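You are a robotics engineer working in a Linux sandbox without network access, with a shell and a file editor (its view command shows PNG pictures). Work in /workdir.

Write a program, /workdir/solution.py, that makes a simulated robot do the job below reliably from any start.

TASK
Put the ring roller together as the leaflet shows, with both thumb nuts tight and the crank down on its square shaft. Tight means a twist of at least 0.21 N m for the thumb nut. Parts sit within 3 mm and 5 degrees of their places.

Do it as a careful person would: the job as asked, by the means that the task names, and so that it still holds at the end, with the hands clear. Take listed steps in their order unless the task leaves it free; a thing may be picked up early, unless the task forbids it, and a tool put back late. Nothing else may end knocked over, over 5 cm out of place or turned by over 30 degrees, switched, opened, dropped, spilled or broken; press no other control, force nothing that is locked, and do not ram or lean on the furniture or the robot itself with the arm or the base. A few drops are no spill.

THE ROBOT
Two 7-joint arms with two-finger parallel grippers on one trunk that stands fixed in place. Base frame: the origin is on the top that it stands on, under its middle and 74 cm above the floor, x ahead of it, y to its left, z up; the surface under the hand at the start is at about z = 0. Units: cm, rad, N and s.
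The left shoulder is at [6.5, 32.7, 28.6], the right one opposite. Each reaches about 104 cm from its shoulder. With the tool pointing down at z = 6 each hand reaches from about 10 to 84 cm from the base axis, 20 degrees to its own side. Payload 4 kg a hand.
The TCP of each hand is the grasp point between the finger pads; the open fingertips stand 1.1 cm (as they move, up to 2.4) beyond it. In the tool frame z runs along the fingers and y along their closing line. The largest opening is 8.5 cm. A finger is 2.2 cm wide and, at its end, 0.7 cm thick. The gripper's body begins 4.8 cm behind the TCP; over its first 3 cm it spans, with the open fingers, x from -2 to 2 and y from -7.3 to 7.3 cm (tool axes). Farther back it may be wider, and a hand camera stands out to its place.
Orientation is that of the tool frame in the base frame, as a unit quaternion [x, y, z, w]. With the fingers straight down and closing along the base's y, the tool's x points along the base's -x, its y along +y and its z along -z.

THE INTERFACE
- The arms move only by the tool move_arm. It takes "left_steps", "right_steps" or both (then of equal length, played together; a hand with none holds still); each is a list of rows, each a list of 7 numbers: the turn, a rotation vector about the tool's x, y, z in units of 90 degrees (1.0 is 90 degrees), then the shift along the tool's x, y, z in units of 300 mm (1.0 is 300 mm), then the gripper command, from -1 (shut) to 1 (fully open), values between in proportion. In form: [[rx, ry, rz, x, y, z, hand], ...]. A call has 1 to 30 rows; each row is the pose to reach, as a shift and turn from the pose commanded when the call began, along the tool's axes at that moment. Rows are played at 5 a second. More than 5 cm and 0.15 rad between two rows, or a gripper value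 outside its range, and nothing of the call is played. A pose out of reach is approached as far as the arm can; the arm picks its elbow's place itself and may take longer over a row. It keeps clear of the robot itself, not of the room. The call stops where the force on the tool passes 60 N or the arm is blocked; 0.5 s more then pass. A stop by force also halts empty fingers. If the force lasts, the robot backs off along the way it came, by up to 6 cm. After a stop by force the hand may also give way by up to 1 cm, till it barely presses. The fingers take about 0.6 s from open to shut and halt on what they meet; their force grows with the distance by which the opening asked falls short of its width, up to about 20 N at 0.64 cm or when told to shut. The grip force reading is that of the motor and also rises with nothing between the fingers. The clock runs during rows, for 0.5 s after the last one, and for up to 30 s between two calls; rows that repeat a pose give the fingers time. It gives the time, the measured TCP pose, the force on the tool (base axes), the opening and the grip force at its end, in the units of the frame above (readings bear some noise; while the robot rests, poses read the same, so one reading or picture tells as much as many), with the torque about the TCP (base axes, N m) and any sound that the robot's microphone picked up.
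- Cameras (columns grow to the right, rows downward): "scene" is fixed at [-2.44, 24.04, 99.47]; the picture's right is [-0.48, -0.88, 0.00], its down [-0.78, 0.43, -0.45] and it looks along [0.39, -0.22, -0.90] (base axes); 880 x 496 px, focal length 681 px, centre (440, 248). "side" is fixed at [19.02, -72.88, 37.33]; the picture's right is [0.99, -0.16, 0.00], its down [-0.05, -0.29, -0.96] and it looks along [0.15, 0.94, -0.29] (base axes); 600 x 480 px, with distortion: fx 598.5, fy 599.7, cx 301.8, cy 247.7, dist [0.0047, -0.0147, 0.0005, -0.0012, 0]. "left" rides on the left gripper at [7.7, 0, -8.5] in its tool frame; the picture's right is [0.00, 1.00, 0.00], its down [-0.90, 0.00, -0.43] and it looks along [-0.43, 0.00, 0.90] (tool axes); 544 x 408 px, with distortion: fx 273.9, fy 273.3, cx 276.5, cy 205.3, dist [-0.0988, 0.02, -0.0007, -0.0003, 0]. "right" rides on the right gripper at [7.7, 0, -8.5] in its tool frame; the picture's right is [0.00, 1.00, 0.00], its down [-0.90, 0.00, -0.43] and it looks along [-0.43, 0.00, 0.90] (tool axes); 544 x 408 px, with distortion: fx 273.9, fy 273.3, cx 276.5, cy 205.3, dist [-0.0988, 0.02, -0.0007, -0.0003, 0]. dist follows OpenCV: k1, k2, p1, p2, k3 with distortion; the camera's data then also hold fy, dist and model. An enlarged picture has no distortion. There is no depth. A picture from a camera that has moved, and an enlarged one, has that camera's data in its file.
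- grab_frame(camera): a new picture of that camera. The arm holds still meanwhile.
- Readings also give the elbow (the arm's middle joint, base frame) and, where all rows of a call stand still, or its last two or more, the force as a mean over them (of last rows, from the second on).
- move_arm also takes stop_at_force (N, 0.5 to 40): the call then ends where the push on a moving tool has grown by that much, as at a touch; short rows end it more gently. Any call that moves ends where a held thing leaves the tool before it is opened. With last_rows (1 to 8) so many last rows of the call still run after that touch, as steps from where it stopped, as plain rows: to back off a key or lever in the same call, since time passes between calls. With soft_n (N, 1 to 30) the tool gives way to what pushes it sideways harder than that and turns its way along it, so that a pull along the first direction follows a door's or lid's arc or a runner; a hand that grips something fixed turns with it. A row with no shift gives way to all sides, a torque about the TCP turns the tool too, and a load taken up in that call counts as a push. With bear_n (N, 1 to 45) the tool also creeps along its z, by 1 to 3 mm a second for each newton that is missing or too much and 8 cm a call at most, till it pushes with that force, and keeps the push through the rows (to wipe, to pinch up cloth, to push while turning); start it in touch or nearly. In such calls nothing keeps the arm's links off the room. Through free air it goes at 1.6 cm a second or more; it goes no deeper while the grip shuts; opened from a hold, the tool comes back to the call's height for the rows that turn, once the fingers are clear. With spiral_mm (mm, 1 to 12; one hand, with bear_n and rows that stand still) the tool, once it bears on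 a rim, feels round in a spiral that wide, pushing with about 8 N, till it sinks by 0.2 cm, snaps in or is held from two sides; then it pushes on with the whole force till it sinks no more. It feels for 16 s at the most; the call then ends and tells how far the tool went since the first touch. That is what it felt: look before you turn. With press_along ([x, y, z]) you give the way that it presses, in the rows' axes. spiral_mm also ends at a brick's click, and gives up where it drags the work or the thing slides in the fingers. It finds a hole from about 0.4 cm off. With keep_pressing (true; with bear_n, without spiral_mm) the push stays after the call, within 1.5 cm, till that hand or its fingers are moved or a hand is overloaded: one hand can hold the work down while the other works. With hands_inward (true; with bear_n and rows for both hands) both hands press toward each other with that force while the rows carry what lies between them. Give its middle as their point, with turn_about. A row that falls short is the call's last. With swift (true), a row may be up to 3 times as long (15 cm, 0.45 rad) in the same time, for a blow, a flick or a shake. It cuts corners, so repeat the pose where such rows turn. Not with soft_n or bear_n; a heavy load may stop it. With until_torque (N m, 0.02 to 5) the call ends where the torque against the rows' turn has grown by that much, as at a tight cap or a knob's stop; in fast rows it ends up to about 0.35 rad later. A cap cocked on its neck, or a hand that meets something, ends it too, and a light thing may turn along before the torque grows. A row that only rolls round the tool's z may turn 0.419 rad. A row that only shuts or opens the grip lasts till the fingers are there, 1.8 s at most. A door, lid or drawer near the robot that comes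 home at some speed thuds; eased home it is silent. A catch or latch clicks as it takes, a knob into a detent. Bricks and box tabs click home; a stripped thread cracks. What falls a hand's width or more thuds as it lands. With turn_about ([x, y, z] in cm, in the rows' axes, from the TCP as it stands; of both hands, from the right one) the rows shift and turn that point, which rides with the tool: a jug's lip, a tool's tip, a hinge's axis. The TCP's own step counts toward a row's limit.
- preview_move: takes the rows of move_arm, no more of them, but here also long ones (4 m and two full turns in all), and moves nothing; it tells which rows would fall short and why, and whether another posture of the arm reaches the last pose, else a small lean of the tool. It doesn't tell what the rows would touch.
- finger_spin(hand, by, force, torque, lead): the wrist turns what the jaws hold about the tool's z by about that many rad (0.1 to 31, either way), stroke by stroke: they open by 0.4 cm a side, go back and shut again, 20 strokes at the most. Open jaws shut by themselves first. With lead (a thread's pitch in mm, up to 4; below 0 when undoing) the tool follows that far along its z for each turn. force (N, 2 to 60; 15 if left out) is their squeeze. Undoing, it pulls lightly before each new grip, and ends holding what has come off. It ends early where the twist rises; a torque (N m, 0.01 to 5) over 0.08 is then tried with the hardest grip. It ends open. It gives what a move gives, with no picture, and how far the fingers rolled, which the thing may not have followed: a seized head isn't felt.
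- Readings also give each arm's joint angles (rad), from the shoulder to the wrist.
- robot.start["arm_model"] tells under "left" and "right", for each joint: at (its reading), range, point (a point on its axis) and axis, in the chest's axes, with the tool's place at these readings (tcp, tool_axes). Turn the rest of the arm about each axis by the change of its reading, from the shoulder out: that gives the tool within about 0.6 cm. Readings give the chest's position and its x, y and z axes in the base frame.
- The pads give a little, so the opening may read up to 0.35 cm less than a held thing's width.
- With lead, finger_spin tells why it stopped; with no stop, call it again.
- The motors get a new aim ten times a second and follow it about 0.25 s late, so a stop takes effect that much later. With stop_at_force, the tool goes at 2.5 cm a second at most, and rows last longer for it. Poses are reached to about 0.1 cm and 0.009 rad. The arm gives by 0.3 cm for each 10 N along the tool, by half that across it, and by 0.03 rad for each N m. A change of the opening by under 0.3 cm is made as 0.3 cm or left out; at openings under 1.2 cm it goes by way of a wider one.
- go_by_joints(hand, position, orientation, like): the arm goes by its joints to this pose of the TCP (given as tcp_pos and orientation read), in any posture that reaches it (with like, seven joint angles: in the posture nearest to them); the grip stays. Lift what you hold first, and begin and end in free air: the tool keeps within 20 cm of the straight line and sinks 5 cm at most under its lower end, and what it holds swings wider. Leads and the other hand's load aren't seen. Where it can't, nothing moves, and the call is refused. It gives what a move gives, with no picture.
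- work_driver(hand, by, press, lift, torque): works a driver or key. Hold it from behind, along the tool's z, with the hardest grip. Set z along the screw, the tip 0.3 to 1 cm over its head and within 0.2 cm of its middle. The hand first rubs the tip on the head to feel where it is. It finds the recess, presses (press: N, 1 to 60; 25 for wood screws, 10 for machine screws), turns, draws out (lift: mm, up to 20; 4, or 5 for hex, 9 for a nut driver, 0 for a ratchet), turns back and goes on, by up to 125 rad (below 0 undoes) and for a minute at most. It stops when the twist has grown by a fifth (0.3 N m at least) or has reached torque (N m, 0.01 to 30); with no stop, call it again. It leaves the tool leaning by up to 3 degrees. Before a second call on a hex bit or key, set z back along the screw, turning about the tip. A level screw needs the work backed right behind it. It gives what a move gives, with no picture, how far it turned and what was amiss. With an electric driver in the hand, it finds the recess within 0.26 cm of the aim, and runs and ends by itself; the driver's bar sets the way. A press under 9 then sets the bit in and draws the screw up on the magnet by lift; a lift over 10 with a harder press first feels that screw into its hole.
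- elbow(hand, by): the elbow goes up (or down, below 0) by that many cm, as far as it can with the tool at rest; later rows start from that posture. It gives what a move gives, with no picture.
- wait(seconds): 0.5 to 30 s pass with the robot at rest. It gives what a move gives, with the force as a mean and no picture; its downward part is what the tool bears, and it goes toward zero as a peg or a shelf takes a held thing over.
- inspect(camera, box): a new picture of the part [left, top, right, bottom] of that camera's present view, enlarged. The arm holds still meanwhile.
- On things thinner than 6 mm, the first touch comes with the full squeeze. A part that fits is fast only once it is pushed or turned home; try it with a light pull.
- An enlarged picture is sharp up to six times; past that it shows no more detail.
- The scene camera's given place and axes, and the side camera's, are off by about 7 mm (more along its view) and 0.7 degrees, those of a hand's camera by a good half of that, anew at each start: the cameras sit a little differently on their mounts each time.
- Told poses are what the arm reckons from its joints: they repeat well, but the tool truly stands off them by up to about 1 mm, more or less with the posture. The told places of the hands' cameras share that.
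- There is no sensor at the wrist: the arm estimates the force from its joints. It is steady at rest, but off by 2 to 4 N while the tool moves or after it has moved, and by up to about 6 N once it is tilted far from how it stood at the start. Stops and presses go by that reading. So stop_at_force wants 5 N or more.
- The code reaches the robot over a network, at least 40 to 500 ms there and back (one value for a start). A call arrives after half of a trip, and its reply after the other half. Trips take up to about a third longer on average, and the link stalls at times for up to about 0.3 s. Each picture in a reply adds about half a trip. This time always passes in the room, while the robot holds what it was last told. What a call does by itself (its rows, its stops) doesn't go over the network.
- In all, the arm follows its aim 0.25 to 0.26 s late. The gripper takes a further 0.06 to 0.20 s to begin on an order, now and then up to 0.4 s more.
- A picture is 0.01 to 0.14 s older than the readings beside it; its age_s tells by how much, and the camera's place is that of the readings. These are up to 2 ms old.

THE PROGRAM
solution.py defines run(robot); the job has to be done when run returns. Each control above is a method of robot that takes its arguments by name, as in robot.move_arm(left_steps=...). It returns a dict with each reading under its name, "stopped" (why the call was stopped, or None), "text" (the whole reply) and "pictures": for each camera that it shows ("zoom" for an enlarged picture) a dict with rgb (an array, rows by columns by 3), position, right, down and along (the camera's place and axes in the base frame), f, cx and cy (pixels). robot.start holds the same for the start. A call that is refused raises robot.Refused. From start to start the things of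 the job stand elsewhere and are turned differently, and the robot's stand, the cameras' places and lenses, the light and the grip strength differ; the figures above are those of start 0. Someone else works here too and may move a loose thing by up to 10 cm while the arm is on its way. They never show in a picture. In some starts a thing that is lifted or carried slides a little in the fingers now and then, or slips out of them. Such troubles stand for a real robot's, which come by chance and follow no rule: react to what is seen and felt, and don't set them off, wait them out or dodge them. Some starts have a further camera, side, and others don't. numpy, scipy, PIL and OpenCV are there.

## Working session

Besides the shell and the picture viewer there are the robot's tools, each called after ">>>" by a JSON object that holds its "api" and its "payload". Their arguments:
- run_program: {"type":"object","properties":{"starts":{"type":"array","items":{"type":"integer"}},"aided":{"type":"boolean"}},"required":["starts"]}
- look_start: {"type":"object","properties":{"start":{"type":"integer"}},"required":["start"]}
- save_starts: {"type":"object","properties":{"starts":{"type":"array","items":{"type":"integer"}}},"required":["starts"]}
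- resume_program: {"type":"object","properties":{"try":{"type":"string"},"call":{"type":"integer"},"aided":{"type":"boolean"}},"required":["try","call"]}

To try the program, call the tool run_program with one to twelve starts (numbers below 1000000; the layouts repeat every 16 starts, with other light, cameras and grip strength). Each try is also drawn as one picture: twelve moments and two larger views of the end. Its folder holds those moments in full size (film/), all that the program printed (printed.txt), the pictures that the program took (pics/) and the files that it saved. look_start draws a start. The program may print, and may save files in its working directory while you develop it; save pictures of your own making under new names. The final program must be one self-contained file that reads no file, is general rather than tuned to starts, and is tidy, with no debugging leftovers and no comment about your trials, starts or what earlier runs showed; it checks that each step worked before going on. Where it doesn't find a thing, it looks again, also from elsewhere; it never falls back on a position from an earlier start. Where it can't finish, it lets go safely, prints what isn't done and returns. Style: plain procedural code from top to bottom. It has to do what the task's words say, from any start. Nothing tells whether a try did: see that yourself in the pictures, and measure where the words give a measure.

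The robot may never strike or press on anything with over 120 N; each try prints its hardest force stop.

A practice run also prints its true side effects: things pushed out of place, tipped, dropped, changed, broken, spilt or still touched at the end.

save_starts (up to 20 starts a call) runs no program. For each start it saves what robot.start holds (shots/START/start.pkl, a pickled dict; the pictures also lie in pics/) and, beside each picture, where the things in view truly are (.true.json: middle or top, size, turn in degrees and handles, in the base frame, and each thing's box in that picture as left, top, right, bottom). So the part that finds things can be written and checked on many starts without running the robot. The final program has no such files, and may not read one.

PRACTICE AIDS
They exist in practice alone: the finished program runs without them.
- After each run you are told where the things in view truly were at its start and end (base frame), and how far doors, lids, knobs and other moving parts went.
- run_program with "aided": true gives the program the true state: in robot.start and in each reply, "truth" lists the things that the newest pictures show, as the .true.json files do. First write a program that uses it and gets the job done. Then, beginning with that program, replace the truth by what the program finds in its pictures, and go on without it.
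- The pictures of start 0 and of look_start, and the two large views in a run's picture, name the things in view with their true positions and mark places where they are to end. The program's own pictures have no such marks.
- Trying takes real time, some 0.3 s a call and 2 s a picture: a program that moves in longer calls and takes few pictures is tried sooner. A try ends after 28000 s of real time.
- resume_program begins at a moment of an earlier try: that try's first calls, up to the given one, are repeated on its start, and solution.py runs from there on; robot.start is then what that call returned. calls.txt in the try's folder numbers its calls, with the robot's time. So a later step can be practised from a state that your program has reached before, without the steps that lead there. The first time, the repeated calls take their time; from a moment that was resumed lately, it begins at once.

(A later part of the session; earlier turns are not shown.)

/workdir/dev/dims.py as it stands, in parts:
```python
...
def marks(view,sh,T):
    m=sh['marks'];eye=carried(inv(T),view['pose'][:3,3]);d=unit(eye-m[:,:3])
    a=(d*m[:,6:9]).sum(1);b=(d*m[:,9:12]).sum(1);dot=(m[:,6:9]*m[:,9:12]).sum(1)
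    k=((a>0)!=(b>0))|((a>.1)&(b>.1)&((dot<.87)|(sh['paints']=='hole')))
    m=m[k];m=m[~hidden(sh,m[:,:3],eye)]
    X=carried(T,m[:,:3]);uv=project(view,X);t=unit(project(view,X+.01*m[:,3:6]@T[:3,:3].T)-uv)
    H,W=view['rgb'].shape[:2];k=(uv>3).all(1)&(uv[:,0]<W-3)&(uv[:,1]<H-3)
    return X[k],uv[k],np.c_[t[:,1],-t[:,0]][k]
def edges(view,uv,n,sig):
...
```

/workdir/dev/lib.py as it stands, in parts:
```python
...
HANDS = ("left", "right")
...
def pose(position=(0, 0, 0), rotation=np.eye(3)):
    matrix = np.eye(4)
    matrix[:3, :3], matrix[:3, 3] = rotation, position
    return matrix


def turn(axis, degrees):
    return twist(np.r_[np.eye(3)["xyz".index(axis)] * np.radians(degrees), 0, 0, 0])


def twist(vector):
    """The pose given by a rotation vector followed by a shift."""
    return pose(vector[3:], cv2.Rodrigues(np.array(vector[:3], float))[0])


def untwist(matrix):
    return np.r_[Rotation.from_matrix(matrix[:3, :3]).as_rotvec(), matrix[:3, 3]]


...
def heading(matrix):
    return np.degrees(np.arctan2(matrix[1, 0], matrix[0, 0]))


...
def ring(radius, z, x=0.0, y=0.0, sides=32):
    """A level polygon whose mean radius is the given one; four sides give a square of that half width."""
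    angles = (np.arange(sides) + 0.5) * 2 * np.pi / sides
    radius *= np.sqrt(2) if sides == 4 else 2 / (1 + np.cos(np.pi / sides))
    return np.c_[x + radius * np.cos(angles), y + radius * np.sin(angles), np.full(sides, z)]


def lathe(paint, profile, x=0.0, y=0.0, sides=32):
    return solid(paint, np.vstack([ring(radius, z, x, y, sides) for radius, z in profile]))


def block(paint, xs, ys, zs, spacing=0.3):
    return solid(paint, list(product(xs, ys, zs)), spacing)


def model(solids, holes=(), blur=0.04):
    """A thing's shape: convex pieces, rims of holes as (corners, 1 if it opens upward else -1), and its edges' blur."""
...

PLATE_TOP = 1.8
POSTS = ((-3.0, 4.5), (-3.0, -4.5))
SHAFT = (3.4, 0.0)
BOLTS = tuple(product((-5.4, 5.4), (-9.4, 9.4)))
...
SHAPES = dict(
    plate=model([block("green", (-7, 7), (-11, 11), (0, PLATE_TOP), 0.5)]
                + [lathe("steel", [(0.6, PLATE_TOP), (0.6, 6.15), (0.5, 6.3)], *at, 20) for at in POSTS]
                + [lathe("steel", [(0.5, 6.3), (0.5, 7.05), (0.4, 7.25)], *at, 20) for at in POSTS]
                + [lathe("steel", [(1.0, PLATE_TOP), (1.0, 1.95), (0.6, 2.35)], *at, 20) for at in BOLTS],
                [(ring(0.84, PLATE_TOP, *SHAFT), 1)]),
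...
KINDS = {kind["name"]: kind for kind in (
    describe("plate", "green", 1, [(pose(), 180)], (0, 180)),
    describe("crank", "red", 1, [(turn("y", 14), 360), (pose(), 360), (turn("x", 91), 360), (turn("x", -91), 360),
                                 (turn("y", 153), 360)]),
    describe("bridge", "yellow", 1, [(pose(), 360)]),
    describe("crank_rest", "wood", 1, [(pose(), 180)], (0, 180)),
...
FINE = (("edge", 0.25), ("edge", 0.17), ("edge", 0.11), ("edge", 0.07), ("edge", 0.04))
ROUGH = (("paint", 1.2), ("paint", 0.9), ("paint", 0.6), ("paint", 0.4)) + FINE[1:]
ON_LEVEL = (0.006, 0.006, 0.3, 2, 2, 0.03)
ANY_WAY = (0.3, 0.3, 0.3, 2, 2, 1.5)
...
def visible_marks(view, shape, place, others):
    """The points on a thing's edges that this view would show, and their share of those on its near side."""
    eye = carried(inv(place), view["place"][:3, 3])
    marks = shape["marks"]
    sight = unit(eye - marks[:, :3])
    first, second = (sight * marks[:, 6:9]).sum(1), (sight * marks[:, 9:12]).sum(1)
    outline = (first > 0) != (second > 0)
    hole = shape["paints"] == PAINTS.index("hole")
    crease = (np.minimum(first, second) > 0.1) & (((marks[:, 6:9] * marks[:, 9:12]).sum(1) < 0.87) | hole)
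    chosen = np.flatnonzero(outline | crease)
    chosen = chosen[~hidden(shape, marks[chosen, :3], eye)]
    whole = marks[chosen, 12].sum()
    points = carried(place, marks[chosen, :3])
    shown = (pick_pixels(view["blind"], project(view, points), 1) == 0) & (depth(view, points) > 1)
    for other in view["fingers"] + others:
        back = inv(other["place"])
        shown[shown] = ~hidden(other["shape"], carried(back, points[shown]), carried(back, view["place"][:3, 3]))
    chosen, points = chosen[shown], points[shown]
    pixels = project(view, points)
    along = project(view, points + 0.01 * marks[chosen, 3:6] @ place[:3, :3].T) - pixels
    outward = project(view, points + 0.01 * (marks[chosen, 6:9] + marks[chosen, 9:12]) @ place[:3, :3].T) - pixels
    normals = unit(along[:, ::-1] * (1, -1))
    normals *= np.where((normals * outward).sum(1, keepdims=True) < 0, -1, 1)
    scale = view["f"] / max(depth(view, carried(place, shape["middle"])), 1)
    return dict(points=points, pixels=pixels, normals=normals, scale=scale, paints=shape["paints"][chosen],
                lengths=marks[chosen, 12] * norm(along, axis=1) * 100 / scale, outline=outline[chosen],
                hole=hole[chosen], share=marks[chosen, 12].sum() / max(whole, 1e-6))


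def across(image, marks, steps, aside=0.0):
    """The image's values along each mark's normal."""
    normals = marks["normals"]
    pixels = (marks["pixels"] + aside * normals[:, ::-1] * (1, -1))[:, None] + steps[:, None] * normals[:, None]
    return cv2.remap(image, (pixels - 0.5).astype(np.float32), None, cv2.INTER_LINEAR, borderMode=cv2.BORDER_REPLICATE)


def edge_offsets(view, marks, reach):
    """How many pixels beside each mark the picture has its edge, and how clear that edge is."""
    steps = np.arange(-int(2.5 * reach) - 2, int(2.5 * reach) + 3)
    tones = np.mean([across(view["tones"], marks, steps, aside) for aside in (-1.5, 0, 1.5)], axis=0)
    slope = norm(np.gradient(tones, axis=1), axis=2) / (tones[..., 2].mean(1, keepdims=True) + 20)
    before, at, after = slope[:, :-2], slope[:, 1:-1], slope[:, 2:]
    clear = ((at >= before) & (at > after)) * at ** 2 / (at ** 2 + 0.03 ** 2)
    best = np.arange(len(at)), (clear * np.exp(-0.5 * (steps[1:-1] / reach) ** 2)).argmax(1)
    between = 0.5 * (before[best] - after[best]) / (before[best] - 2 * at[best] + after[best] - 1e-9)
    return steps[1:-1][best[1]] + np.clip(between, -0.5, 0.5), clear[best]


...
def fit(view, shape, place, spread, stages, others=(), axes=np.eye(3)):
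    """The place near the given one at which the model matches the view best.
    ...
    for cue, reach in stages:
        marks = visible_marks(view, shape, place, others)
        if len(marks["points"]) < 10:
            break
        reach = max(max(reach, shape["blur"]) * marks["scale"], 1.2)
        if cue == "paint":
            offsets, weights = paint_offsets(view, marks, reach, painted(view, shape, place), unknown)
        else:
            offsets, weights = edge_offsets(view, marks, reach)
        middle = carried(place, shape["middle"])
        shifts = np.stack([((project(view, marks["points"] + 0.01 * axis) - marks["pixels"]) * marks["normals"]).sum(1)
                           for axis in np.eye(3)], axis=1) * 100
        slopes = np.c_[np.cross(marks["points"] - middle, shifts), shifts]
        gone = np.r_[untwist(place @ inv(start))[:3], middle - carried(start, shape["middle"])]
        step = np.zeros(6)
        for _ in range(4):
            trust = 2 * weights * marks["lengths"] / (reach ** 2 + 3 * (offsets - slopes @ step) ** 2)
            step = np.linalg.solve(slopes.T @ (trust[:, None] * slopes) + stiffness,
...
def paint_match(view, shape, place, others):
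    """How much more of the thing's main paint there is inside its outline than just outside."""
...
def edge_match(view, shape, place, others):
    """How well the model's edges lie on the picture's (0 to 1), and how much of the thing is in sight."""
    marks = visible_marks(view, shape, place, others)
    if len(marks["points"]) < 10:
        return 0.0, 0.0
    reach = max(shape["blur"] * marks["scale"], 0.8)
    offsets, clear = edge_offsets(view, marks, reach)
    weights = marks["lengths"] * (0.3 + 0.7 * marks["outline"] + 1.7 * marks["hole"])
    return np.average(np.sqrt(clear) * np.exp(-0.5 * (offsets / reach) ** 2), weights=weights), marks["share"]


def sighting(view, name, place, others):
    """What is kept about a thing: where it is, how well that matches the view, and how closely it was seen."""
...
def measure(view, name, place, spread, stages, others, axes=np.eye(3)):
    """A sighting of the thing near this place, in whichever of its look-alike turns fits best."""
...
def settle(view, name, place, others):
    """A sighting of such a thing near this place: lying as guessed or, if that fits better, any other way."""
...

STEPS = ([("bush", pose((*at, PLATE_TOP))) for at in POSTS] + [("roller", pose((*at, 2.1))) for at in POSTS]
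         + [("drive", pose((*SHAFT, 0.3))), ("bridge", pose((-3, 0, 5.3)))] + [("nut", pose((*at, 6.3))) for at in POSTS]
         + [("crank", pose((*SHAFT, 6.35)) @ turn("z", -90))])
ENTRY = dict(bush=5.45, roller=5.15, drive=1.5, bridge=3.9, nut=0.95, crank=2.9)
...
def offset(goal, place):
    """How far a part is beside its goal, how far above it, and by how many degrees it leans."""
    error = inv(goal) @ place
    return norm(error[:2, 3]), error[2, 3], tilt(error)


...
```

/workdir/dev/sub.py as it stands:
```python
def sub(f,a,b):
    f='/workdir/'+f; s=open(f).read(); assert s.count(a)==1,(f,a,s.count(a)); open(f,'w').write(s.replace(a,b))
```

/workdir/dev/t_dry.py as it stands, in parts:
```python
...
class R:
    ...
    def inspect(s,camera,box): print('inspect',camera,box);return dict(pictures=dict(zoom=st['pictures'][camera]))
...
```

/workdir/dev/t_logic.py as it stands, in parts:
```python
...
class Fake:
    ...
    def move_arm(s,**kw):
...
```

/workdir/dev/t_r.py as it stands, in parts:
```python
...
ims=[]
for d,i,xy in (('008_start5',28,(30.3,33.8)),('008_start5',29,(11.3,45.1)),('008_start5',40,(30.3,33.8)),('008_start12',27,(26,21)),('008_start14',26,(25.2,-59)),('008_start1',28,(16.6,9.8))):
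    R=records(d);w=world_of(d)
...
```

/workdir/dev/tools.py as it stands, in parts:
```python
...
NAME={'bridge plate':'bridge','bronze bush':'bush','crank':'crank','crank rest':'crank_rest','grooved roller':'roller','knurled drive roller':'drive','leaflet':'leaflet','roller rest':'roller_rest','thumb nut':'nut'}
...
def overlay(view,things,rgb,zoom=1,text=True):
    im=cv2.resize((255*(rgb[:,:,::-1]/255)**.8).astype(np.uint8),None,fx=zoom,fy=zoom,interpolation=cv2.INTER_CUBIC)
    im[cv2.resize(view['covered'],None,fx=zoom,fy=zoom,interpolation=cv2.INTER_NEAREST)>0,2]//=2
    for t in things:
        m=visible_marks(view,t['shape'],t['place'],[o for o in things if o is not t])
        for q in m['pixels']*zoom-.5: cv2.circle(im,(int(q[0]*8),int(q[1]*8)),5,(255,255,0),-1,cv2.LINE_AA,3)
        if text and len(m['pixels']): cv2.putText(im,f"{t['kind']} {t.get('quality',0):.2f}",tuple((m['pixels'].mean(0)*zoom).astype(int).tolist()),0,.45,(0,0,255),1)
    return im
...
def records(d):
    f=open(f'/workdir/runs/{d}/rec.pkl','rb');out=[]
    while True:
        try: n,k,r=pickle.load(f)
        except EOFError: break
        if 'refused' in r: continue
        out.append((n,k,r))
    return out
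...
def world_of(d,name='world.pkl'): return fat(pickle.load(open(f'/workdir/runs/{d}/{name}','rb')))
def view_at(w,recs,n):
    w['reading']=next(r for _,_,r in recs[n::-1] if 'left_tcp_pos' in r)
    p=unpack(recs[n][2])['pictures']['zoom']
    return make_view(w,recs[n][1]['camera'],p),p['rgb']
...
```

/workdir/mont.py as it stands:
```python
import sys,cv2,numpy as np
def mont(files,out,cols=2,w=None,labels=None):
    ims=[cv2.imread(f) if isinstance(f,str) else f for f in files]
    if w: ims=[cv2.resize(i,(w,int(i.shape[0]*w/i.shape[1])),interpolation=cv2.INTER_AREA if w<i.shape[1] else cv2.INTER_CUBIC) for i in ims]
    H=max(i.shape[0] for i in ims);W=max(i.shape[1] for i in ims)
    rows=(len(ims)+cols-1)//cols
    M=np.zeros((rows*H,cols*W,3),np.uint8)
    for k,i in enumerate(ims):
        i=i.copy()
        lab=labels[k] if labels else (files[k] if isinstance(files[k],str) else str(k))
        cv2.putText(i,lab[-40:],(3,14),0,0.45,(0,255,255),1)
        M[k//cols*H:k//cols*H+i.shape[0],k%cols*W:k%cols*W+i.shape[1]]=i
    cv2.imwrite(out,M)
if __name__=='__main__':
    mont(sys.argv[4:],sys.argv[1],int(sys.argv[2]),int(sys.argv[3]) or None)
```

View /workdir/v/a.png

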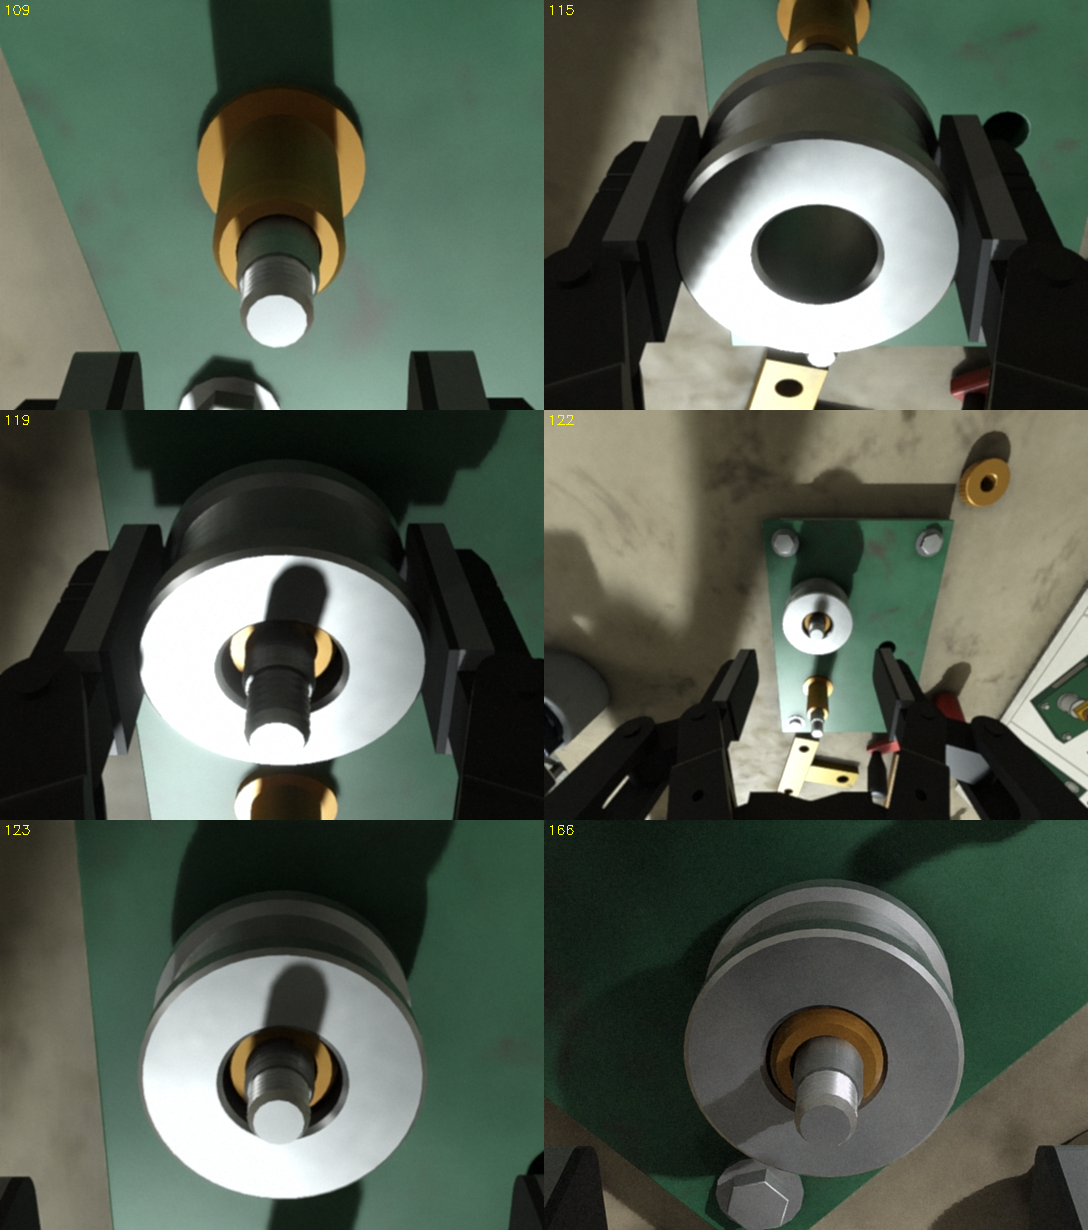

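```bash
cd /workdir && cat dev/sub.py && cat > dev/t_thick.py <<'E'
from tools import *
def plate_model(top, dz):
    return model([block("green", (-7, 7), (-11, 11), (0, top), 0.5)]
                + [lathe("steel", [(0.6, top), (0.6, 6.15+dz), (0.5, 6.3+dz)], *at, 20) for at in POSTS]
                + [lathe("steel", [(0.5, 6.3+dz), (0.5, 7.05+dz), (0.4, 7.25+dz)], *at, 20) for at in POSTS]
                + [lathe("steel", [(1.0, top), (1.0, top+.15), (0.6, top+.55)], *at, 20) for at in BOLTS],
                [(ring(0.84, top, *SHAFT), 1)])
for d in ('009_start8','009_start2','008_start1','008_start12'):
    R=records(d);w=world_of(d)
    idx=[i for i,(n,k,r) in enumerate(R[:30]) if n=='inspect' and k['camera']!='scene'][:4]
    for top,dz in ((1.8,0),(2.0,.2)):
        sh=plate_model(top,dz);SHAPES['plate']=sh;shots=[];q=[]
        for i in idx:
            v,rgb=view_at(w,R,i)
            p=fit(v,sh,w['plate'],(0.02,0.02,0.1,2,2,.6),ROUGH+FINE[-2:],[])
            shots.append((R[i][1]['camera'],v['told'],inv(v['place'])@p));q.append(edge_match(v,sh,p,[])[0])
        def unpack_(values): return pose((*values[:2], 0)) @ turn("z", values[2]), dict(zip(HANDS, (twist(values[3:9]), twist(values[9:]))))
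        def misfit(values):
            plate, errors = unpack_(values)
            gaps = [untwist(inv(plate) @ told @ errors[hand] @ seen) / np.repeat([0.002, 0.04], 3) for hand, told, seen in shots]
            return np.concatenate(gaps + [values[3:] / np.tile(np.repeat([0.008, 0.4], 3), 2)])
        s=least_squares(misfit,np.r_[w['plate'][:2,3],heading(w['plate']),np.zeros(12)])
        print(d,top,np.array(q),'cost %.1f'%s.cost,s.x[:3],(s.x[3:].reshape(2,6)*(57,57,57,1,1,1)).ravel())
E
python dev/t_thick.py
```

```text
def sub(f,a,b):
    f='/workdir/'+f; s=open(f).read(); assert s.count(a)==1,(f,a,s.count(a)); open(f,'w').write(s.replace(a,b))
009_start8 1.8 [0.77 0.82 0.85 0.88] cost 13.9 [31.2   6.09  0.15] [ 0.1  -0.16 -0.1   0.58 -0.17  0.12  0.15  0.19  0.    0.13 -0.02  0.14]
009_start8 2.0 [0.75 0.81 0.85 0.88] cost 13.7 [31.2   6.09  0.15] [ 0.11 -0.16 -0.09  0.58 -0.08 -0.06  0.18  0.19  0.    0.13  0.08 -0.04]
009_start2 1.8 [0.85 0.74 0.84 0.82] cost 9.2 [31.32 -4.03  0.11] [ 0.08 -0.35  0.1   0.02 -0.13  0.27  0.37  0.05 -0.19 -0.04  0.1  -0.16]
009_start2 2.0 [0.85 0.72 0.84 0.82] cost 9.3 [31.32 -4.03  0.11] [ 0.08 -0.34  0.1   0.01 -0.04  0.09  0.38  0.04 -0.2  -0.04  0.19 -0.34]
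008_start1 1.8 [0.84 0.7  0.86 0.83] cost 22.5 [31.11 -3.99  0.03] [-0.02  0.15  0.6   0.06 -0.02  0.65  0.37  0.39 -0.3  -0.08 -0.16 -0.34]
008_start1 2.0 [0.84 0.69 0.86 0.81] cost 22.6 [31.11 -3.99  0.03] [-0.03  0.15  0.6   0.06  0.07  0.47  0.38  0.38 -0.31 -0.08 -0.07 -0.52]
008_start12 1.8 [0.9  0.78 0.86 0.72] cost 8.7 [26.12  0.98  0.14] [-0.4  -0.09 -0.07  0.41 -0.13  0.34  0.26  0.24 -0.02  0.05 -0.64 -0.04]
008_start12 2.0 [0.9  0.77 0.86 0.71] cost 8.3 [26.12  0.98  0.14] [-0.41 -0.09 -0.07  0.41 -0.04  0.17  0.27  0.24 -0.02  0.05 -0.55 -0.22]
```

```bash
cd /workdir && python - <<'E'
import sys; sys.path.insert(0,'dev')
from sub import sub
sub('src/21_things.py','PLATE_TOP = 1.8','PLATE_TOP = 2.0')
sub('src/21_things.py','[(0.6, PLATE_TOP), (0.6, 6.15), (0.5, 6.3)]','[(0.6, PLATE_TOP), (0.6, 6.35), (0.5, 6.5)]')
sub('src/21_things.py','[(0.5, 6.3), (0.5, 7.05), (0.4, 7.25)]','[(0.5, 6.5), (0.5, 7.25), (0.4, 7.45)]')
sub('src/21_things.py','(1.0, 1.95), (0.6, 2.35)','(1.0, 2.15), (0.6, 2.55)')
sub('src/90_steps.py','pose((*at, 2.1))','pose((*at, 2.3))')
sub('src/90_steps.py','pose((*SHAFT, 0.3))','pose((*SHAFT, 0.5))')
sub('src/90_steps.py','(-3, 0, 5.3)','(-3, 0, 5.5)')
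sub('src/90_steps.py','pose((*at, 6.3))','pose((*at, 6.5))')
sub('src/90_steps.py','(*SHAFT, 6.35)','(*SHAFT, 6.55)')
sub('src/40_fit.py','''def edge_offsets(view, marks, reach):
    """How many pixels beside each mark the picture has its edge, and how clear that edge is."""
    steps = np.arange(-int(2.5 * reach) - 2, int(2.5 * reach) + 3)
    tones = np.mean([across(view["tones"], marks, steps, aside) for aside in (-1.5, 0, 1.5)], axis=0)
    slope = norm(np.gradient(tones, axis=1), axis=2) / (tones[..., 2].mean(1, keepdims=True) + 20)
    before, at, after = slope[:, :-2], slope[:, 1:-1], slope[:, 2:]
    clear = ((at >= before) & (at > after)) * at ** 2 / (at ** 2 + 0.03 ** 2)
    best = np.arange(len(at)), (clear * np.exp(-0.5 * (steps[1:-1] / reach) ** 2)).argmax(1)
    between = 0.5 * (before[best] - after[best]) / (before[best] - 2 * at[best] + after[best] - 1e-9)
    return steps[1:-1][best[1]] + np.clip(between, -0.5, 0.5), clear[best]
''','''def edges_across(view, marks, reach):
    """For each pixel along each mark's normal: how clear an edge lies there, and its exact offset."""
    steps = np.arange(-int(reach) - 2, int(reach) + 3)
    tones = np.mean([across(view["tones"], marks, steps, aside) for aside in (-1.5, 0, 1.5)], axis=0)
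    slope = norm(np.gradient(tones, axis=1), axis=2) / (tones[..., 2].mean(1, keepdims=True) + 20)
    before, at, after = slope[:, :-2], slope[:, 1:-1], slope[:, 2:]
    between = np.clip(0.5 * (before - after) / (before - 2 * at + after - 1e-9), -0.5, 0.5)
    return ((at >= before) & (at > after)) * at ** 2 / (at ** 2 + 0.03 ** 2), steps[1:-1] + between


def edge_offsets(view, marks, reach):
    """How many pixels beside each mark the picture has its edge, and how clear that edge is."""
    clear, offsets = edges_across(view, marks, 2.5 * reach)
    best = np.arange(len(clear)), (clear * np.exp(-0.5 * (offsets / reach) ** 2)).argmax(1)
    return offsets[best], clear[best]


def shift_offsets(view, marks, reach):
    """The offsets that come of shifting all the marks together to where most of them lie on edges."""
    clear = cv2.GaussianBlur(edges_across(view, marks, 1.5 * reach)[0], (2 * int(reach / 4) + 3, 1), reach / 14 + 0.5)
    offsets = marks["normals"] @ np.transpose(list(product(np.linspace(-reach, reach, 25), repeat=2)))
    votes = np.take_along_axis(clear, np.round(offsets).astype(int) + clear.shape[1] // 2, axis=1)
    return offsets[:, (marks["weights"] @ votes).argmax()], 3 * np.ones(len(clear))
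''')
sub('src/40_fit.py','''    return dict(points=points, pixels=pixels, normals=normals, scale=scale, paints=shape["paints"][chosen],
                lengths=marks[chosen, 12] * norm(along, axis=1) * 100 / scale, outline=outline[chosen],
                hole=hole[chosen], share=marks[chosen, 12].sum() / max(whole, 1e-6))''','''    lengths = marks[chosen, 12] * norm(along, axis=1) * 100 / scale
    return dict(points=points, pixels=pixels, normals=normals, scale=scale, paints=shape["paints"][chosen],
                lengths=lengths, weights=lengths * (0.3 + 0.7 * outline + 1.7 * hole)[chosen], outline=outline[chosen],
                share=marks[chosen, 12].sum() / max(whole, 1e-6))''')
sub('src/40_fit.py','''    weights = marks["lengths"] * (0.3 + 0.7 * marks["outline"] + 1.7 * marks["hole"])
    return np.average(np.sqrt(clear) * np.exp(-0.5 * (offsets / reach) ** 2), weights=weights), marks["share"]''','''    return np.average(np.sqrt(clear) * np.exp(-0.5 * (offsets / reach) ** 2), weights=marks["weights"]), marks["share"]''')
sub('src/40_fit.py','''            offsets, weights = edge_offsets(view, marks, reach)
        middle''','''            offsets, weights = (edge_offsets if cue == "edge" else shift_offsets)(view, marks, reach)
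        middle''')
sub('src/40_fit.py','''ON_LEVEL =''','''BY_EDGES = (("shift", 1.1), ("shift", 0.5)) + FINE[1:]
ON_LEVEL =''')
E
dev/build.sh lib; cat > dev/t_hand.py <<'E'
"""settle() from perturbed truth in every recorded zoom picture"""
from tools import *
import lib
rng=np.random.default_rng(0)
runs=sys.argv[1:] or ['009_start8','009_start2','008_start1','008_start12','008_start5','008_start14']
stat={}
for d in runs:
    R=records(d);w=world_of(d)
    for c in HANDS: w['mount_error'][c]=w['mount_error'][c]@pose((0,.09,-.18)) if d<'010' else w['mount_error'][c]
    fixed=[t for t in w['things'] if t['kind'] in('plate','leaflet')]
    for i,(n,k,r) in enumerate(R):
        if n!='inspect' or i<23 or k['box'][2]-k['box'][0]>400: continue
        tr=[t for t in r.get('truth',[]) if NAME.get(t['name']) in('bush','roller','nut') and t['tilt']==0 and t['centre'][2]<2]
        if not tr: continue
        v,rgb=view_at(w,R,i)
        for t in tr:
            name=NAME[t['name']];p=pose((*t['centre'][:2],0))
            if sighting(v,name,p,fixed)['share']<.75: continue
            for rep in range(2):
                p0=pose((*rng.uniform(-.7,.7,2),0))@p
                out=[measure(v,name,p0,ON_LEVEL,st,fixed) for st in (ROUGH,BY_EDGES)]
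                e=[norm(o['place'][:2,3]-p[:2,3]) for o in out];q=[o['quality'] for o in out]
                stat.setdefault((name,k['camera']=='scene'),[]).append((*e,*q,e[int(np.argmax(q))],max(q)))
                if max(q)<.6 or e[int(np.argmax(q))]>.5: print(d,i,k['camera'],name,np.array(e),np.array(q))
for k,s in stat.items():
    s=np.array(s);print(k,len(s),'bad paint %d edges %d best %d'%tuple((s[:,[0,1,4]]>.45).sum(0)),'median err %.2f'%np.median(s[:,4]),'q5 %.2f'%np.percentile(s[:,5],5))
E
python dev/t_hand.py
```

```text
008_start1 27 scene bush [1.49 1.49] [0.8 0.8]
008_start1 27 scene bush [1.49 1.49] [0.8 0.8]
008_start1 27 scene nut [1.46 1.46] [0.78 0.78]
008_start1 27 scene nut [1.46 1.98] [0.78 0.  ]
008_start1 28 scene bush [0.84 1.06] [0.27 0.29]
008_start1 28 scene bush [1.21 1.21] [0.83 0.83]
008_start1 28 scene roller [1.32 1.31] [0.77 0.78]
008_start1 28 scene roller [1.31 1.31] [0.77 0.78]
008_start1 41 left bush [0.4 0.4] [0.54 0.54]
008_start1 41 left bush [0.4 0.4] [0.53 0.53]
008_start1 47 left roller [2.53 0.26] [0.16 0.32]
008_start1 47 left roller [1.76 0.26] [0.16 0.32]
008_start1 48 left roller [2.52 0.29] [0.15 0.  ]
008_start1 48 left roller [2.38 0.29] [0.17 0.  ]
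008_start1 49 left roller [2.   0.28] [0.11 0.33]
008_start1 49 left roller [2.3  0.28] [0.12 0.33]
008_start12 26 scene bush [1.32 0.9 ] [0.2  0.16]
008_start12 26 scene bush [1.83 1.55] [0.77 0.26]
008_start12 27 scene roller [1.36 1.36] [0.77 0.76]
008_start12 27 scene roller [1.36 1.31] [0.77 0.18]
008_start12 27 scene nut [1.32 1.01] [0.75 0.15]
008_start12 27 scene nut [1.32 1.32] [0.75 0.75]
008_start12 27 scene nut [1.29 1.29] [0.65 0.65]
008_start12 27 scene nut [1.29 1.29] [0.65 0.65]
008_start5 47 left nut [0.21 0.21] [0.57 0.57]
008_start5 47 left nut [0.61 0.21] [0.   0.57]
008_start5 82 left roller [1.12 0.33] [0.17 0.6 ]
('bush', True) 32 bad paint 6 edges 6 best 6 median err 0.13 q5 0.55
('nut', True) 28 bad paint 6 edges 6 best 6 median err 0.18 q5 0.65
('roller', True) 48 bad paint 4 edges 4 best 4 median err 0.08 q5 0.65
('bush', False) 64 bad paint 0 edges 0 best 0 median err 0.14 q5 0.65
('roller', False) 52 bad paint 28 edges 0 best 2 median err 0.14 q5 0.32
('nut', False) 34 bad paint 2 edges 0 best 0 median err 0.21 q5 0.64
```

```bash
cd /workdir && cat > dev/t_q.py <<'E'
from tools import *
ims=[];lab=[]
for d,i,name in (('008_start1',47,'roller'),('008_start1',41,'bush'),('008_start5',47,'nut'),('008_start5',82,'roller')):
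    R=records(d);w=world_of(d)
    for c in HANDS: w['mount_error'][c]=w['mount_error'][c]@pose((0,.09,-.18)) if d<'010' else w['mount_error'][c]
    fixed=[t for t in w['things'] if t['kind'] in('plate','leaflet')]
    v,rgb=view_at(w,R,i);th=[]
    for t in R[i][2]['truth']:
        if NAME.get(t['name'])==name:
            s=measure(v,name,pose((*t['centre'][:2],0)),ON_LEVEL,BY_EDGES,fixed)
            if s['share']>.5: th.append(s);print(d,i,edge_match(v,s['shape'],s['place'],fixed),paint_match(v,s['shape'],s['place'],fixed),s['scale'])
    ims+=[overlay(v,th,rgb),cv2.cvtColor((255*v['paints'][KINDS[name]['paint']]).astype(np.uint8),cv2.COLOR_GRAY2BGR)]
mont(ims,'/workdir/v/a.png',2,None,[str(i) for i in range(len(ims))])
E
python dev/t_q.py
```

```text
008_start1 47 (np.float64(0.6981111130396982), np.float64(1.0)) 0.0728386137330711 16.259968619847186
008_start1 41 (np.float64(0.5466021834763896), np.float64(0.7502064066347333)) 0.8917572457531374 13.843005373570039
008_start1 41 (np.float64(0.7591220053106975), np.float64(1.0)) 0.8789819410658813 16.50902619396054
008_start5 47 (np.float64(0.8736634647514221), np.float64(1.0)) 0.23971077057555287 15.053502750749047
008_start5 47 (np.float64(0.9136751889777861), np.float64(0.7121494085738918)) 0.5620592612240676 14.26035536534411
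008_start5 82 (np.float64(0.7435808622303939), np.float64(1.0)) 0.4823540496118869 15.641499274834276
```

View /workdir/v/a.png

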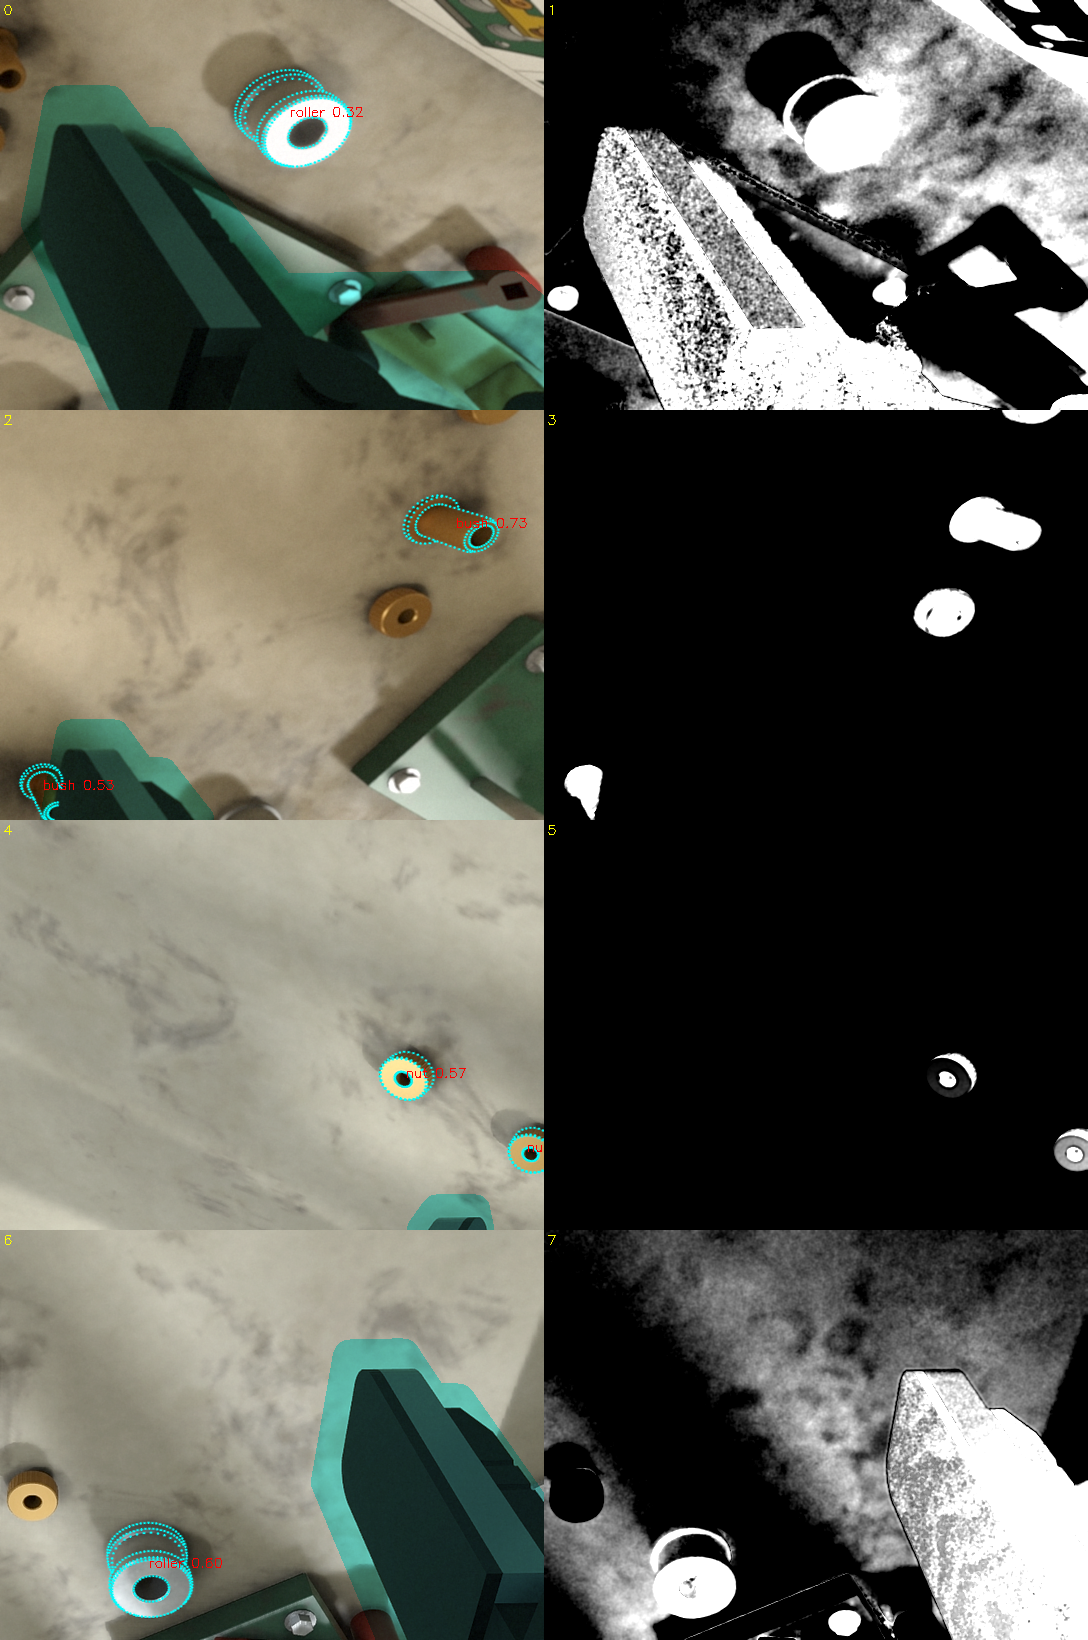

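```bash
cd /workdir && for f in t_r.py x_zooms.py x_survey.py t_dry.py t_logic.py mk_worlds.py; do echo "## $f"; cat dev/$f; done; ls runs/008_start1
```

```text
## t_r.py
from tools import *
ims=[]
for d,i,xy in (('008_start5',28,(30.3,33.8)),('008_start5',29,(11.3,45.1)),('008_start5',40,(30.3,33.8)),('008_start12',27,(26,21)),('008_start14',26,(25.2,-59)),('008_start1',28,(16.6,9.8))):
    R=records(d);w=world_of(d)
    idx=[j for j,(n,k,r) in enumerate(R) if n=='inspect' and k['camera']=='scene']
    w['mount_error']['scene']=np.eye(4);w['things']=[]
    v,rgb=view_at(w,R,idx[1]);pl=plate_in(w,v,(0.008,0.008,0.02,2,2,1.5),(("paint", 2.5), ("paint", 2.0)) + ROUGH)
    w['mount_error']['scene']=inv(v['told'])@w['plate']@inv(pl['place'])@v['told']
    v,rgb=view_at(w,R,i);t=settle(v,'roller',pose((*xy,0)),[]);print(brief(t),edge_match(v,t['shape'],t['place'],[]),paint_match(v,t['shape'],t['place'],[]))
    c=project(v,middle_of(t));r=int(3.4*t['scale']);z=520/(2*r)
    M=np.array([[z,0,-(c[0]-r)*z],[0,z,-(c[1]-r)*z]]);im=cv2.warpAffine(rgb[:,:,::-1].copy(),M,(520,520),flags=cv2.INTER_CUBIC)
    m=visible_marks(v,t['shape'],t['place'],[]);o,cl=edge_offsets(v,m,max(.04*m['scale'],.8));g=np.sqrt(cl)*np.exp(-.5*(o/max(.04*m['scale'],.8))**2)
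    for q,gg in zip((m['pixels']-.5)*z+M[:,2],g): cv2.circle(im,tuple(np.round(q).astype(int).tolist()),1,(0,int(255*gg),int(255*(1-gg))),-1)
    ims.append(im)
mont(ims,'/workdir/v/a.png',3,None,list('abcdef'))
## x_zooms.py
def run(robot):
    world = wake(robot)
    seen = []
    for t in robot.start['truth']:
        if t['name'] in ('leaflet', 'grease tin') or t['size'][0] > 16: continue
        c = np.array(t['centre'])
        if all(norm(c - s) > 6 for s in seen):
            seen.append(c); look(world, 'scene', c, 11)
    w = find_bench(world)
    look(world, 'scene', world['plate'][:3, 3], 15)
    _pk.dump(_slim(world), open('world.pkl','wb'))
## x_survey.py
def run(robot):
    t0=_tm.time()
    world = wake(robot)
    clear_view(world)
    print(find_bench(world) and calibrate(world), _W['clock'])
    survey(world, PARTS)
    print(_W['clock'], 'real', _tm.time()-t0)
    _pk.dump(_slim(world), open('world.pkl','wb'))
    for t in world['things']: print(_brief(t))
## t_dry.py
from tools import *
st=pickle.load(open(f'/workdir/shots/{sys.argv[1]}/start.pkl','rb'))
class R:
    start=st; Refused=Exception
    def __init__(s): s.r=dict(st)
    def move_arm(s,**kw):
        h='left' if 'left_steps' in kw else 'right';rows=np.array(kw[h+'_steps']);T=tool_place(dict(reading=s.r),h);prev=np.eye(4)
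        for r in rows:
            D=twist(r[:6]*np.repeat([np.pi/2,30],3));e=untwist(inv(prev)@D);assert norm(e[:3])<.15 and norm(e[3:])<5,e;prev=D
        T=T@D;s.r=dict(s.r,**{h+'_tcp_pos':T[:3,3],h+'_orientation':Rotation.from_matrix(T[:3,:3]).as_quat()},stopped=None);print(h,len(rows),T[:3,3],joints(w,h,T));return s.r
    def inspect(s,camera,box): print('inspect',camera,box);return dict(pictures=dict(zoom=st['pictures'][camera]))
w=wake(R());print(w['shoulder'],w['mount']['left']);clear_view(w);print(find_bench(w),w['plate']);t0=time.time();print(calibrate(w),time.time()-t0)
survey(w,PARTS);print(time.time()-t0)
## t_logic.py
from tools import *
W=pickle.load(open('/workdir/dev/worlds.pkl','rb'))
class Fake:
    def __init__(s,w): s.w=w;s.rows=0;s.bad=[]
    def move_arm(s,**kw):
        w=s.w;h='left' if 'left_steps' in kw else 'right';rows=np.array(kw[h+'_steps']);T=tool_place(w,h);prev=np.eye(4);P=[]
        assert len(rows)<=30
        for r in rows:
            D=twist(r[:6]*np.repeat([np.pi/2,30],3));e=untwist(inv(prev)@D);assert norm(e[:3])<.15 and norm(e[3:])<5,e;prev=D;P.append(T@D)
        J=joints(w,h,P);lim=np.array([2.9,2.1,2.52,3,2.03,3.0])
        if (np.abs(J)>lim).any() or J[:,2].min()<.05: s.bad.append('LIMIT%s'%np.round(J[(np.abs(J)/lim).max(1).argmax()],2))
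        s.rows+=len(rows)+2.5;T=P[-1];wd=(rows[-1,6]+1)*4.25
        if wd<.01: wd=s.width
        return dict(w['reading'],**{h+'_tcp_pos':T[:3,3],h+'_orientation':Rotation.from_matrix(T[:3,:3]).as_quat(),h+'_gripper_width':wd},stopped=None)
lib.survey=lambda *a:None;lib.look=lambda *a:None;lib.notice=lambda *a:None;lib.plate_shift=lambda *a:np.eye(4);lib.screw_down=lambda *a:None
def mh(w):
    h=w['held'];h['place']=tool_place(w,h['hand'])@inv(h['grasp']);return True
lib.measure_held=mh
def cf(w,p): w['things'].append(dict(p,place=p['goal'],seated=True));return True
lib.confirm=cf
co=lib.close_on
def close(w,t,p):
    w['robot'].width=p['width'];aside=norm(p['goal'][:2,3]-w['plate'][:2,3])>7
    J=joints(w,p['hand'],[t['place']@p['grasp'],p['goal']@p['grasp']])
    out.append('%s%s/%s c%.1f t%.0f/%.0f o%.1f%s%s'%(t['kind'],'' if p['cost']<4.5 else np.round(middle_of(t)[:2]).astype(int),p['hand'][0],p['cost'],tilt(t['place']@p['grasp']@DOWN),tilt(p['goal']@p['grasp']@DOWN),p['opening']-p['width'],' w%.1f'%p['width'] if t['kind']=='crank' else '',
       ' ASIDE%s t%.0f'%(np.round(p['goal'][:2,3]).astype(int),tilt(p['goal'])) if aside else ' yaw%.0f'%heading(inv(w['plate'])@p['goal']) if t['kind'] in('crank','drive') else ''))
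    return co(w,t,p)
lib.close_on=close
for s in map(int,sys.argv[1:] or range(16)):
    w=fat(W[s]);w['robot']=Fake(w);out=[];t0=time.process_time()
    for name,seat in STEPS:
        if not lib.fit_part(w,name,seat): out.append('FAILED '+name);break
    print(s,'cpu %.0f rows %.0f'%(time.process_time()-t0,w['robot'].rows),' | '.join(out),w['robot'].bad)
## mk_worlds.py
from t_plan import *
def slim(x):
    if isinstance(x, dict): return {k: slim(v) for k, v in x.items() if k not in ('shape', 'robot', 'pictures')}
    if isinstance(x, list): return [slim(v) for v in x]
    return x
W={}
for s in range(16):
    best=None
    for k in range(s,64,16):
        try: st=pickle.load(open(f'/workdir/shots/{k}/start.pkl','rb'))
        except FileNotFoundError: continue
        w=wake(types.SimpleNamespace(start=st));v=make_view(w,'scene',st['pictures']['scene'])
        lf=find_leaflet([v]);pl=search(v,['green'],[lf])
        if not pl: continue
        pl=max(pl,key=lambda p:p['quality']);P=pose((*pl['place'][:2,3],0))@turn('z',heading(pl['place']))
        w['mount_error']['scene']=inv(v['told'])@P@inv(pl['place'])@v['told'];v=make_view(w,'scene',st['pictures']['scene']);pl=dict(pl,place=P,seated=True)
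        th=search(v,SMALL_PAINTS,[lf,pl])
        if best is None or len(th)>len(best[3]): best=(k,lf,pl,th,v)
    k,lf,pl,th,v=best;T=truth_of(s)
    d=[np.array(t['centre'])-middle_of(x) for t in T for x in th if NAME[t['name']]==x['kind']!='crank' and norm(np.array(t['centre'])-middle_of(x))<3]
    d=np.median(d,axis=0)*(1,1,0);w=world_from_shots(k);w['plate']=pose(d)@pose(pl['place'][:3,3])@turn('z',180*round(heading(pl['place'])/180))
    things=[lf,dict(pl,place=w['plate'])]
    for t in T:
        n=NAME[t['name']];c=np.array(t['centre']);sh=SHAPES[n]
        if n=='leaflet': lf['place']=pose(c*(1,1,0))@turn('z',0)@pose((-9.65,0,0));continue
        if any(x['kind']==n and norm(middle_of(x)-c)<2 for x in things): continue
        near=[x for x in th if x['kind']==n and norm(middle_of(x)+d-c)<3]
        if n=='crank':
            if t['tilt']<45: R=turn('z',t['yaw'])@turn('y',t['tilt'])
            else: R=max((turn('z',t['yaw']+a)@turn('x',b) for a in (0,180) for b in (91,-91)),key=lambda R:settle(v,n,pose((c-d)*(1,1,0))@resting(n,R),[])['quality'])
            p=carried(R,sh['corners']);place=pose(c-(p.min(0)+p.max(0))/2)@R
            place=raised(place,max(t['foot_top_z'][0],0)-carried(place,sh['corners'])[:,2].min())
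            if near and near[0]['quality']>.62 and abs(tilt(near[0]['place'])-t['tilt'])<5: place=raised(pose(d)@near[0]['place'],max(t['foot_top_z'][0],0)-carried(near[0]['place'],sh['corners'])[:,2].min())
        elif n=='drive' and t['tilt']>45:
            R=max((turn('z',t['yaw']+a)@turn('y',90) for a in (0,90,180,270)),key=lambda R:settle(v,n,pose((c-d)*(1,1,0))@resting(n,R),[])['quality']);place=pose(c*(1,1,0))@resting(n,R)
        else: place=pose(c*(1,1,0))@resting(n,turn('z',t['yaw']+90*(n=='bridge')))
        if n=='crank_rest' and near: place=pose(c*(1,1,0))@resting(n,turn('z',heading(near[0]['place'])))
        things.append(dict(kind=n,shape=sh,place=place,quality=.8,share=1,scale=30,seated=False))
    w['things']=things;W[s]=slim(w);print(s,k,w['plate'][:2,3],heading(w['plate']),d,len(things))
pickle.dump(W,open('/workdir/dev/worlds.pkl','wb'))
ims=[]
for s in W:
    w=fat(W[s]);h,=height_map(w['things'],[0],feet(w));im=cv2.applyColorMap((np.sqrt(np.clip(h/12,0,1))*255).astype(np.uint8),cv2.COLORMAP_TURBO)
    ims.append(np.ascontiguousarray(im[200:900,120:560].transpose(1,0,2)[::-1,::-1]))
mont(ims,'/workdir/v/a.png',4,490,[str(s) for s in W])
calls.txt
film
film.png
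log.txt
pics
printed.txt
rec.pkl
solution.py
world.pkl
```

```bash
cd /workdir && sed -n 215,224p runs/009_start8/calls.txt | cut -c1-150; cat > solution.py <<'E'
import numpy as np, time
def run(robot):
    t0=time.time()
    def show(tag,r):
        print(tag,'t',r['clock'],'real %.0f'%(time.time()-t0),r['right_tcp_pos'],'w',r['right_gripper_width'],'F',r['right_force'],'M',r['right_moment'],'q7',r['right_joint angles'][6],r['stopped'],{k:r[k] for k in r if k in('fingers rolled','strokes') or 'sound' in k})
    def nut():
        r=robot.inspect(camera='right',box=[186,194,364,328])
        print('   ',[(t['centre'],t['tilt'],t.get('yaw')) for t in r['truth'] if 'nut' in t['name'] and t['centre'][2]>3])
    def row(a,z,g): return [0,0,a/(np.pi/2),0,0,z/30,g]
    O=2*3.9/8.5-1
    show('start',robot.start);nut()
    show('open',robot.move_arm(right_steps=[row(0,0,O)]));nut()
    show('back',robot.move_arm(right_steps=[row(-.41*k,0,O) for k in range(1,4)]))
    for s in range(7):
        show('shut',robot.move_arm(right_steps=[row(0,0,-1)]))
        show('turn',robot.move_arm(right_steps=[row(.41*k,.15*.41*k/2/np.pi,-1) for k in range(1,11)]))
        show('open',robot.move_arm(right_steps=[row(0,0,O)]))
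        show('back',robot.move_arm(right_steps=[row(-.41*k,0,O) for k in range(1,11)]));nut()
    for tq in (.3,.3,.22,.4,.6):
        r=robot.finger_spin(hand='right',by=20,lead=1.5,torque=tq);show('spin %.2f'%tq,r);print('   ',r['text'].split('\n')[-3:]);nut()
E
```

```text
215 330.9 s move_arm
216 331.0 s inspect
217 331.2 s inspect
218 333.0 s move_arm
219 333.8 s move_arm
220 333.9 s inspect
221 397.4 s finger_spin
222 456.9 s finger_spin
223 522.6 s finger_spin
224 523.6 s move_arm
```

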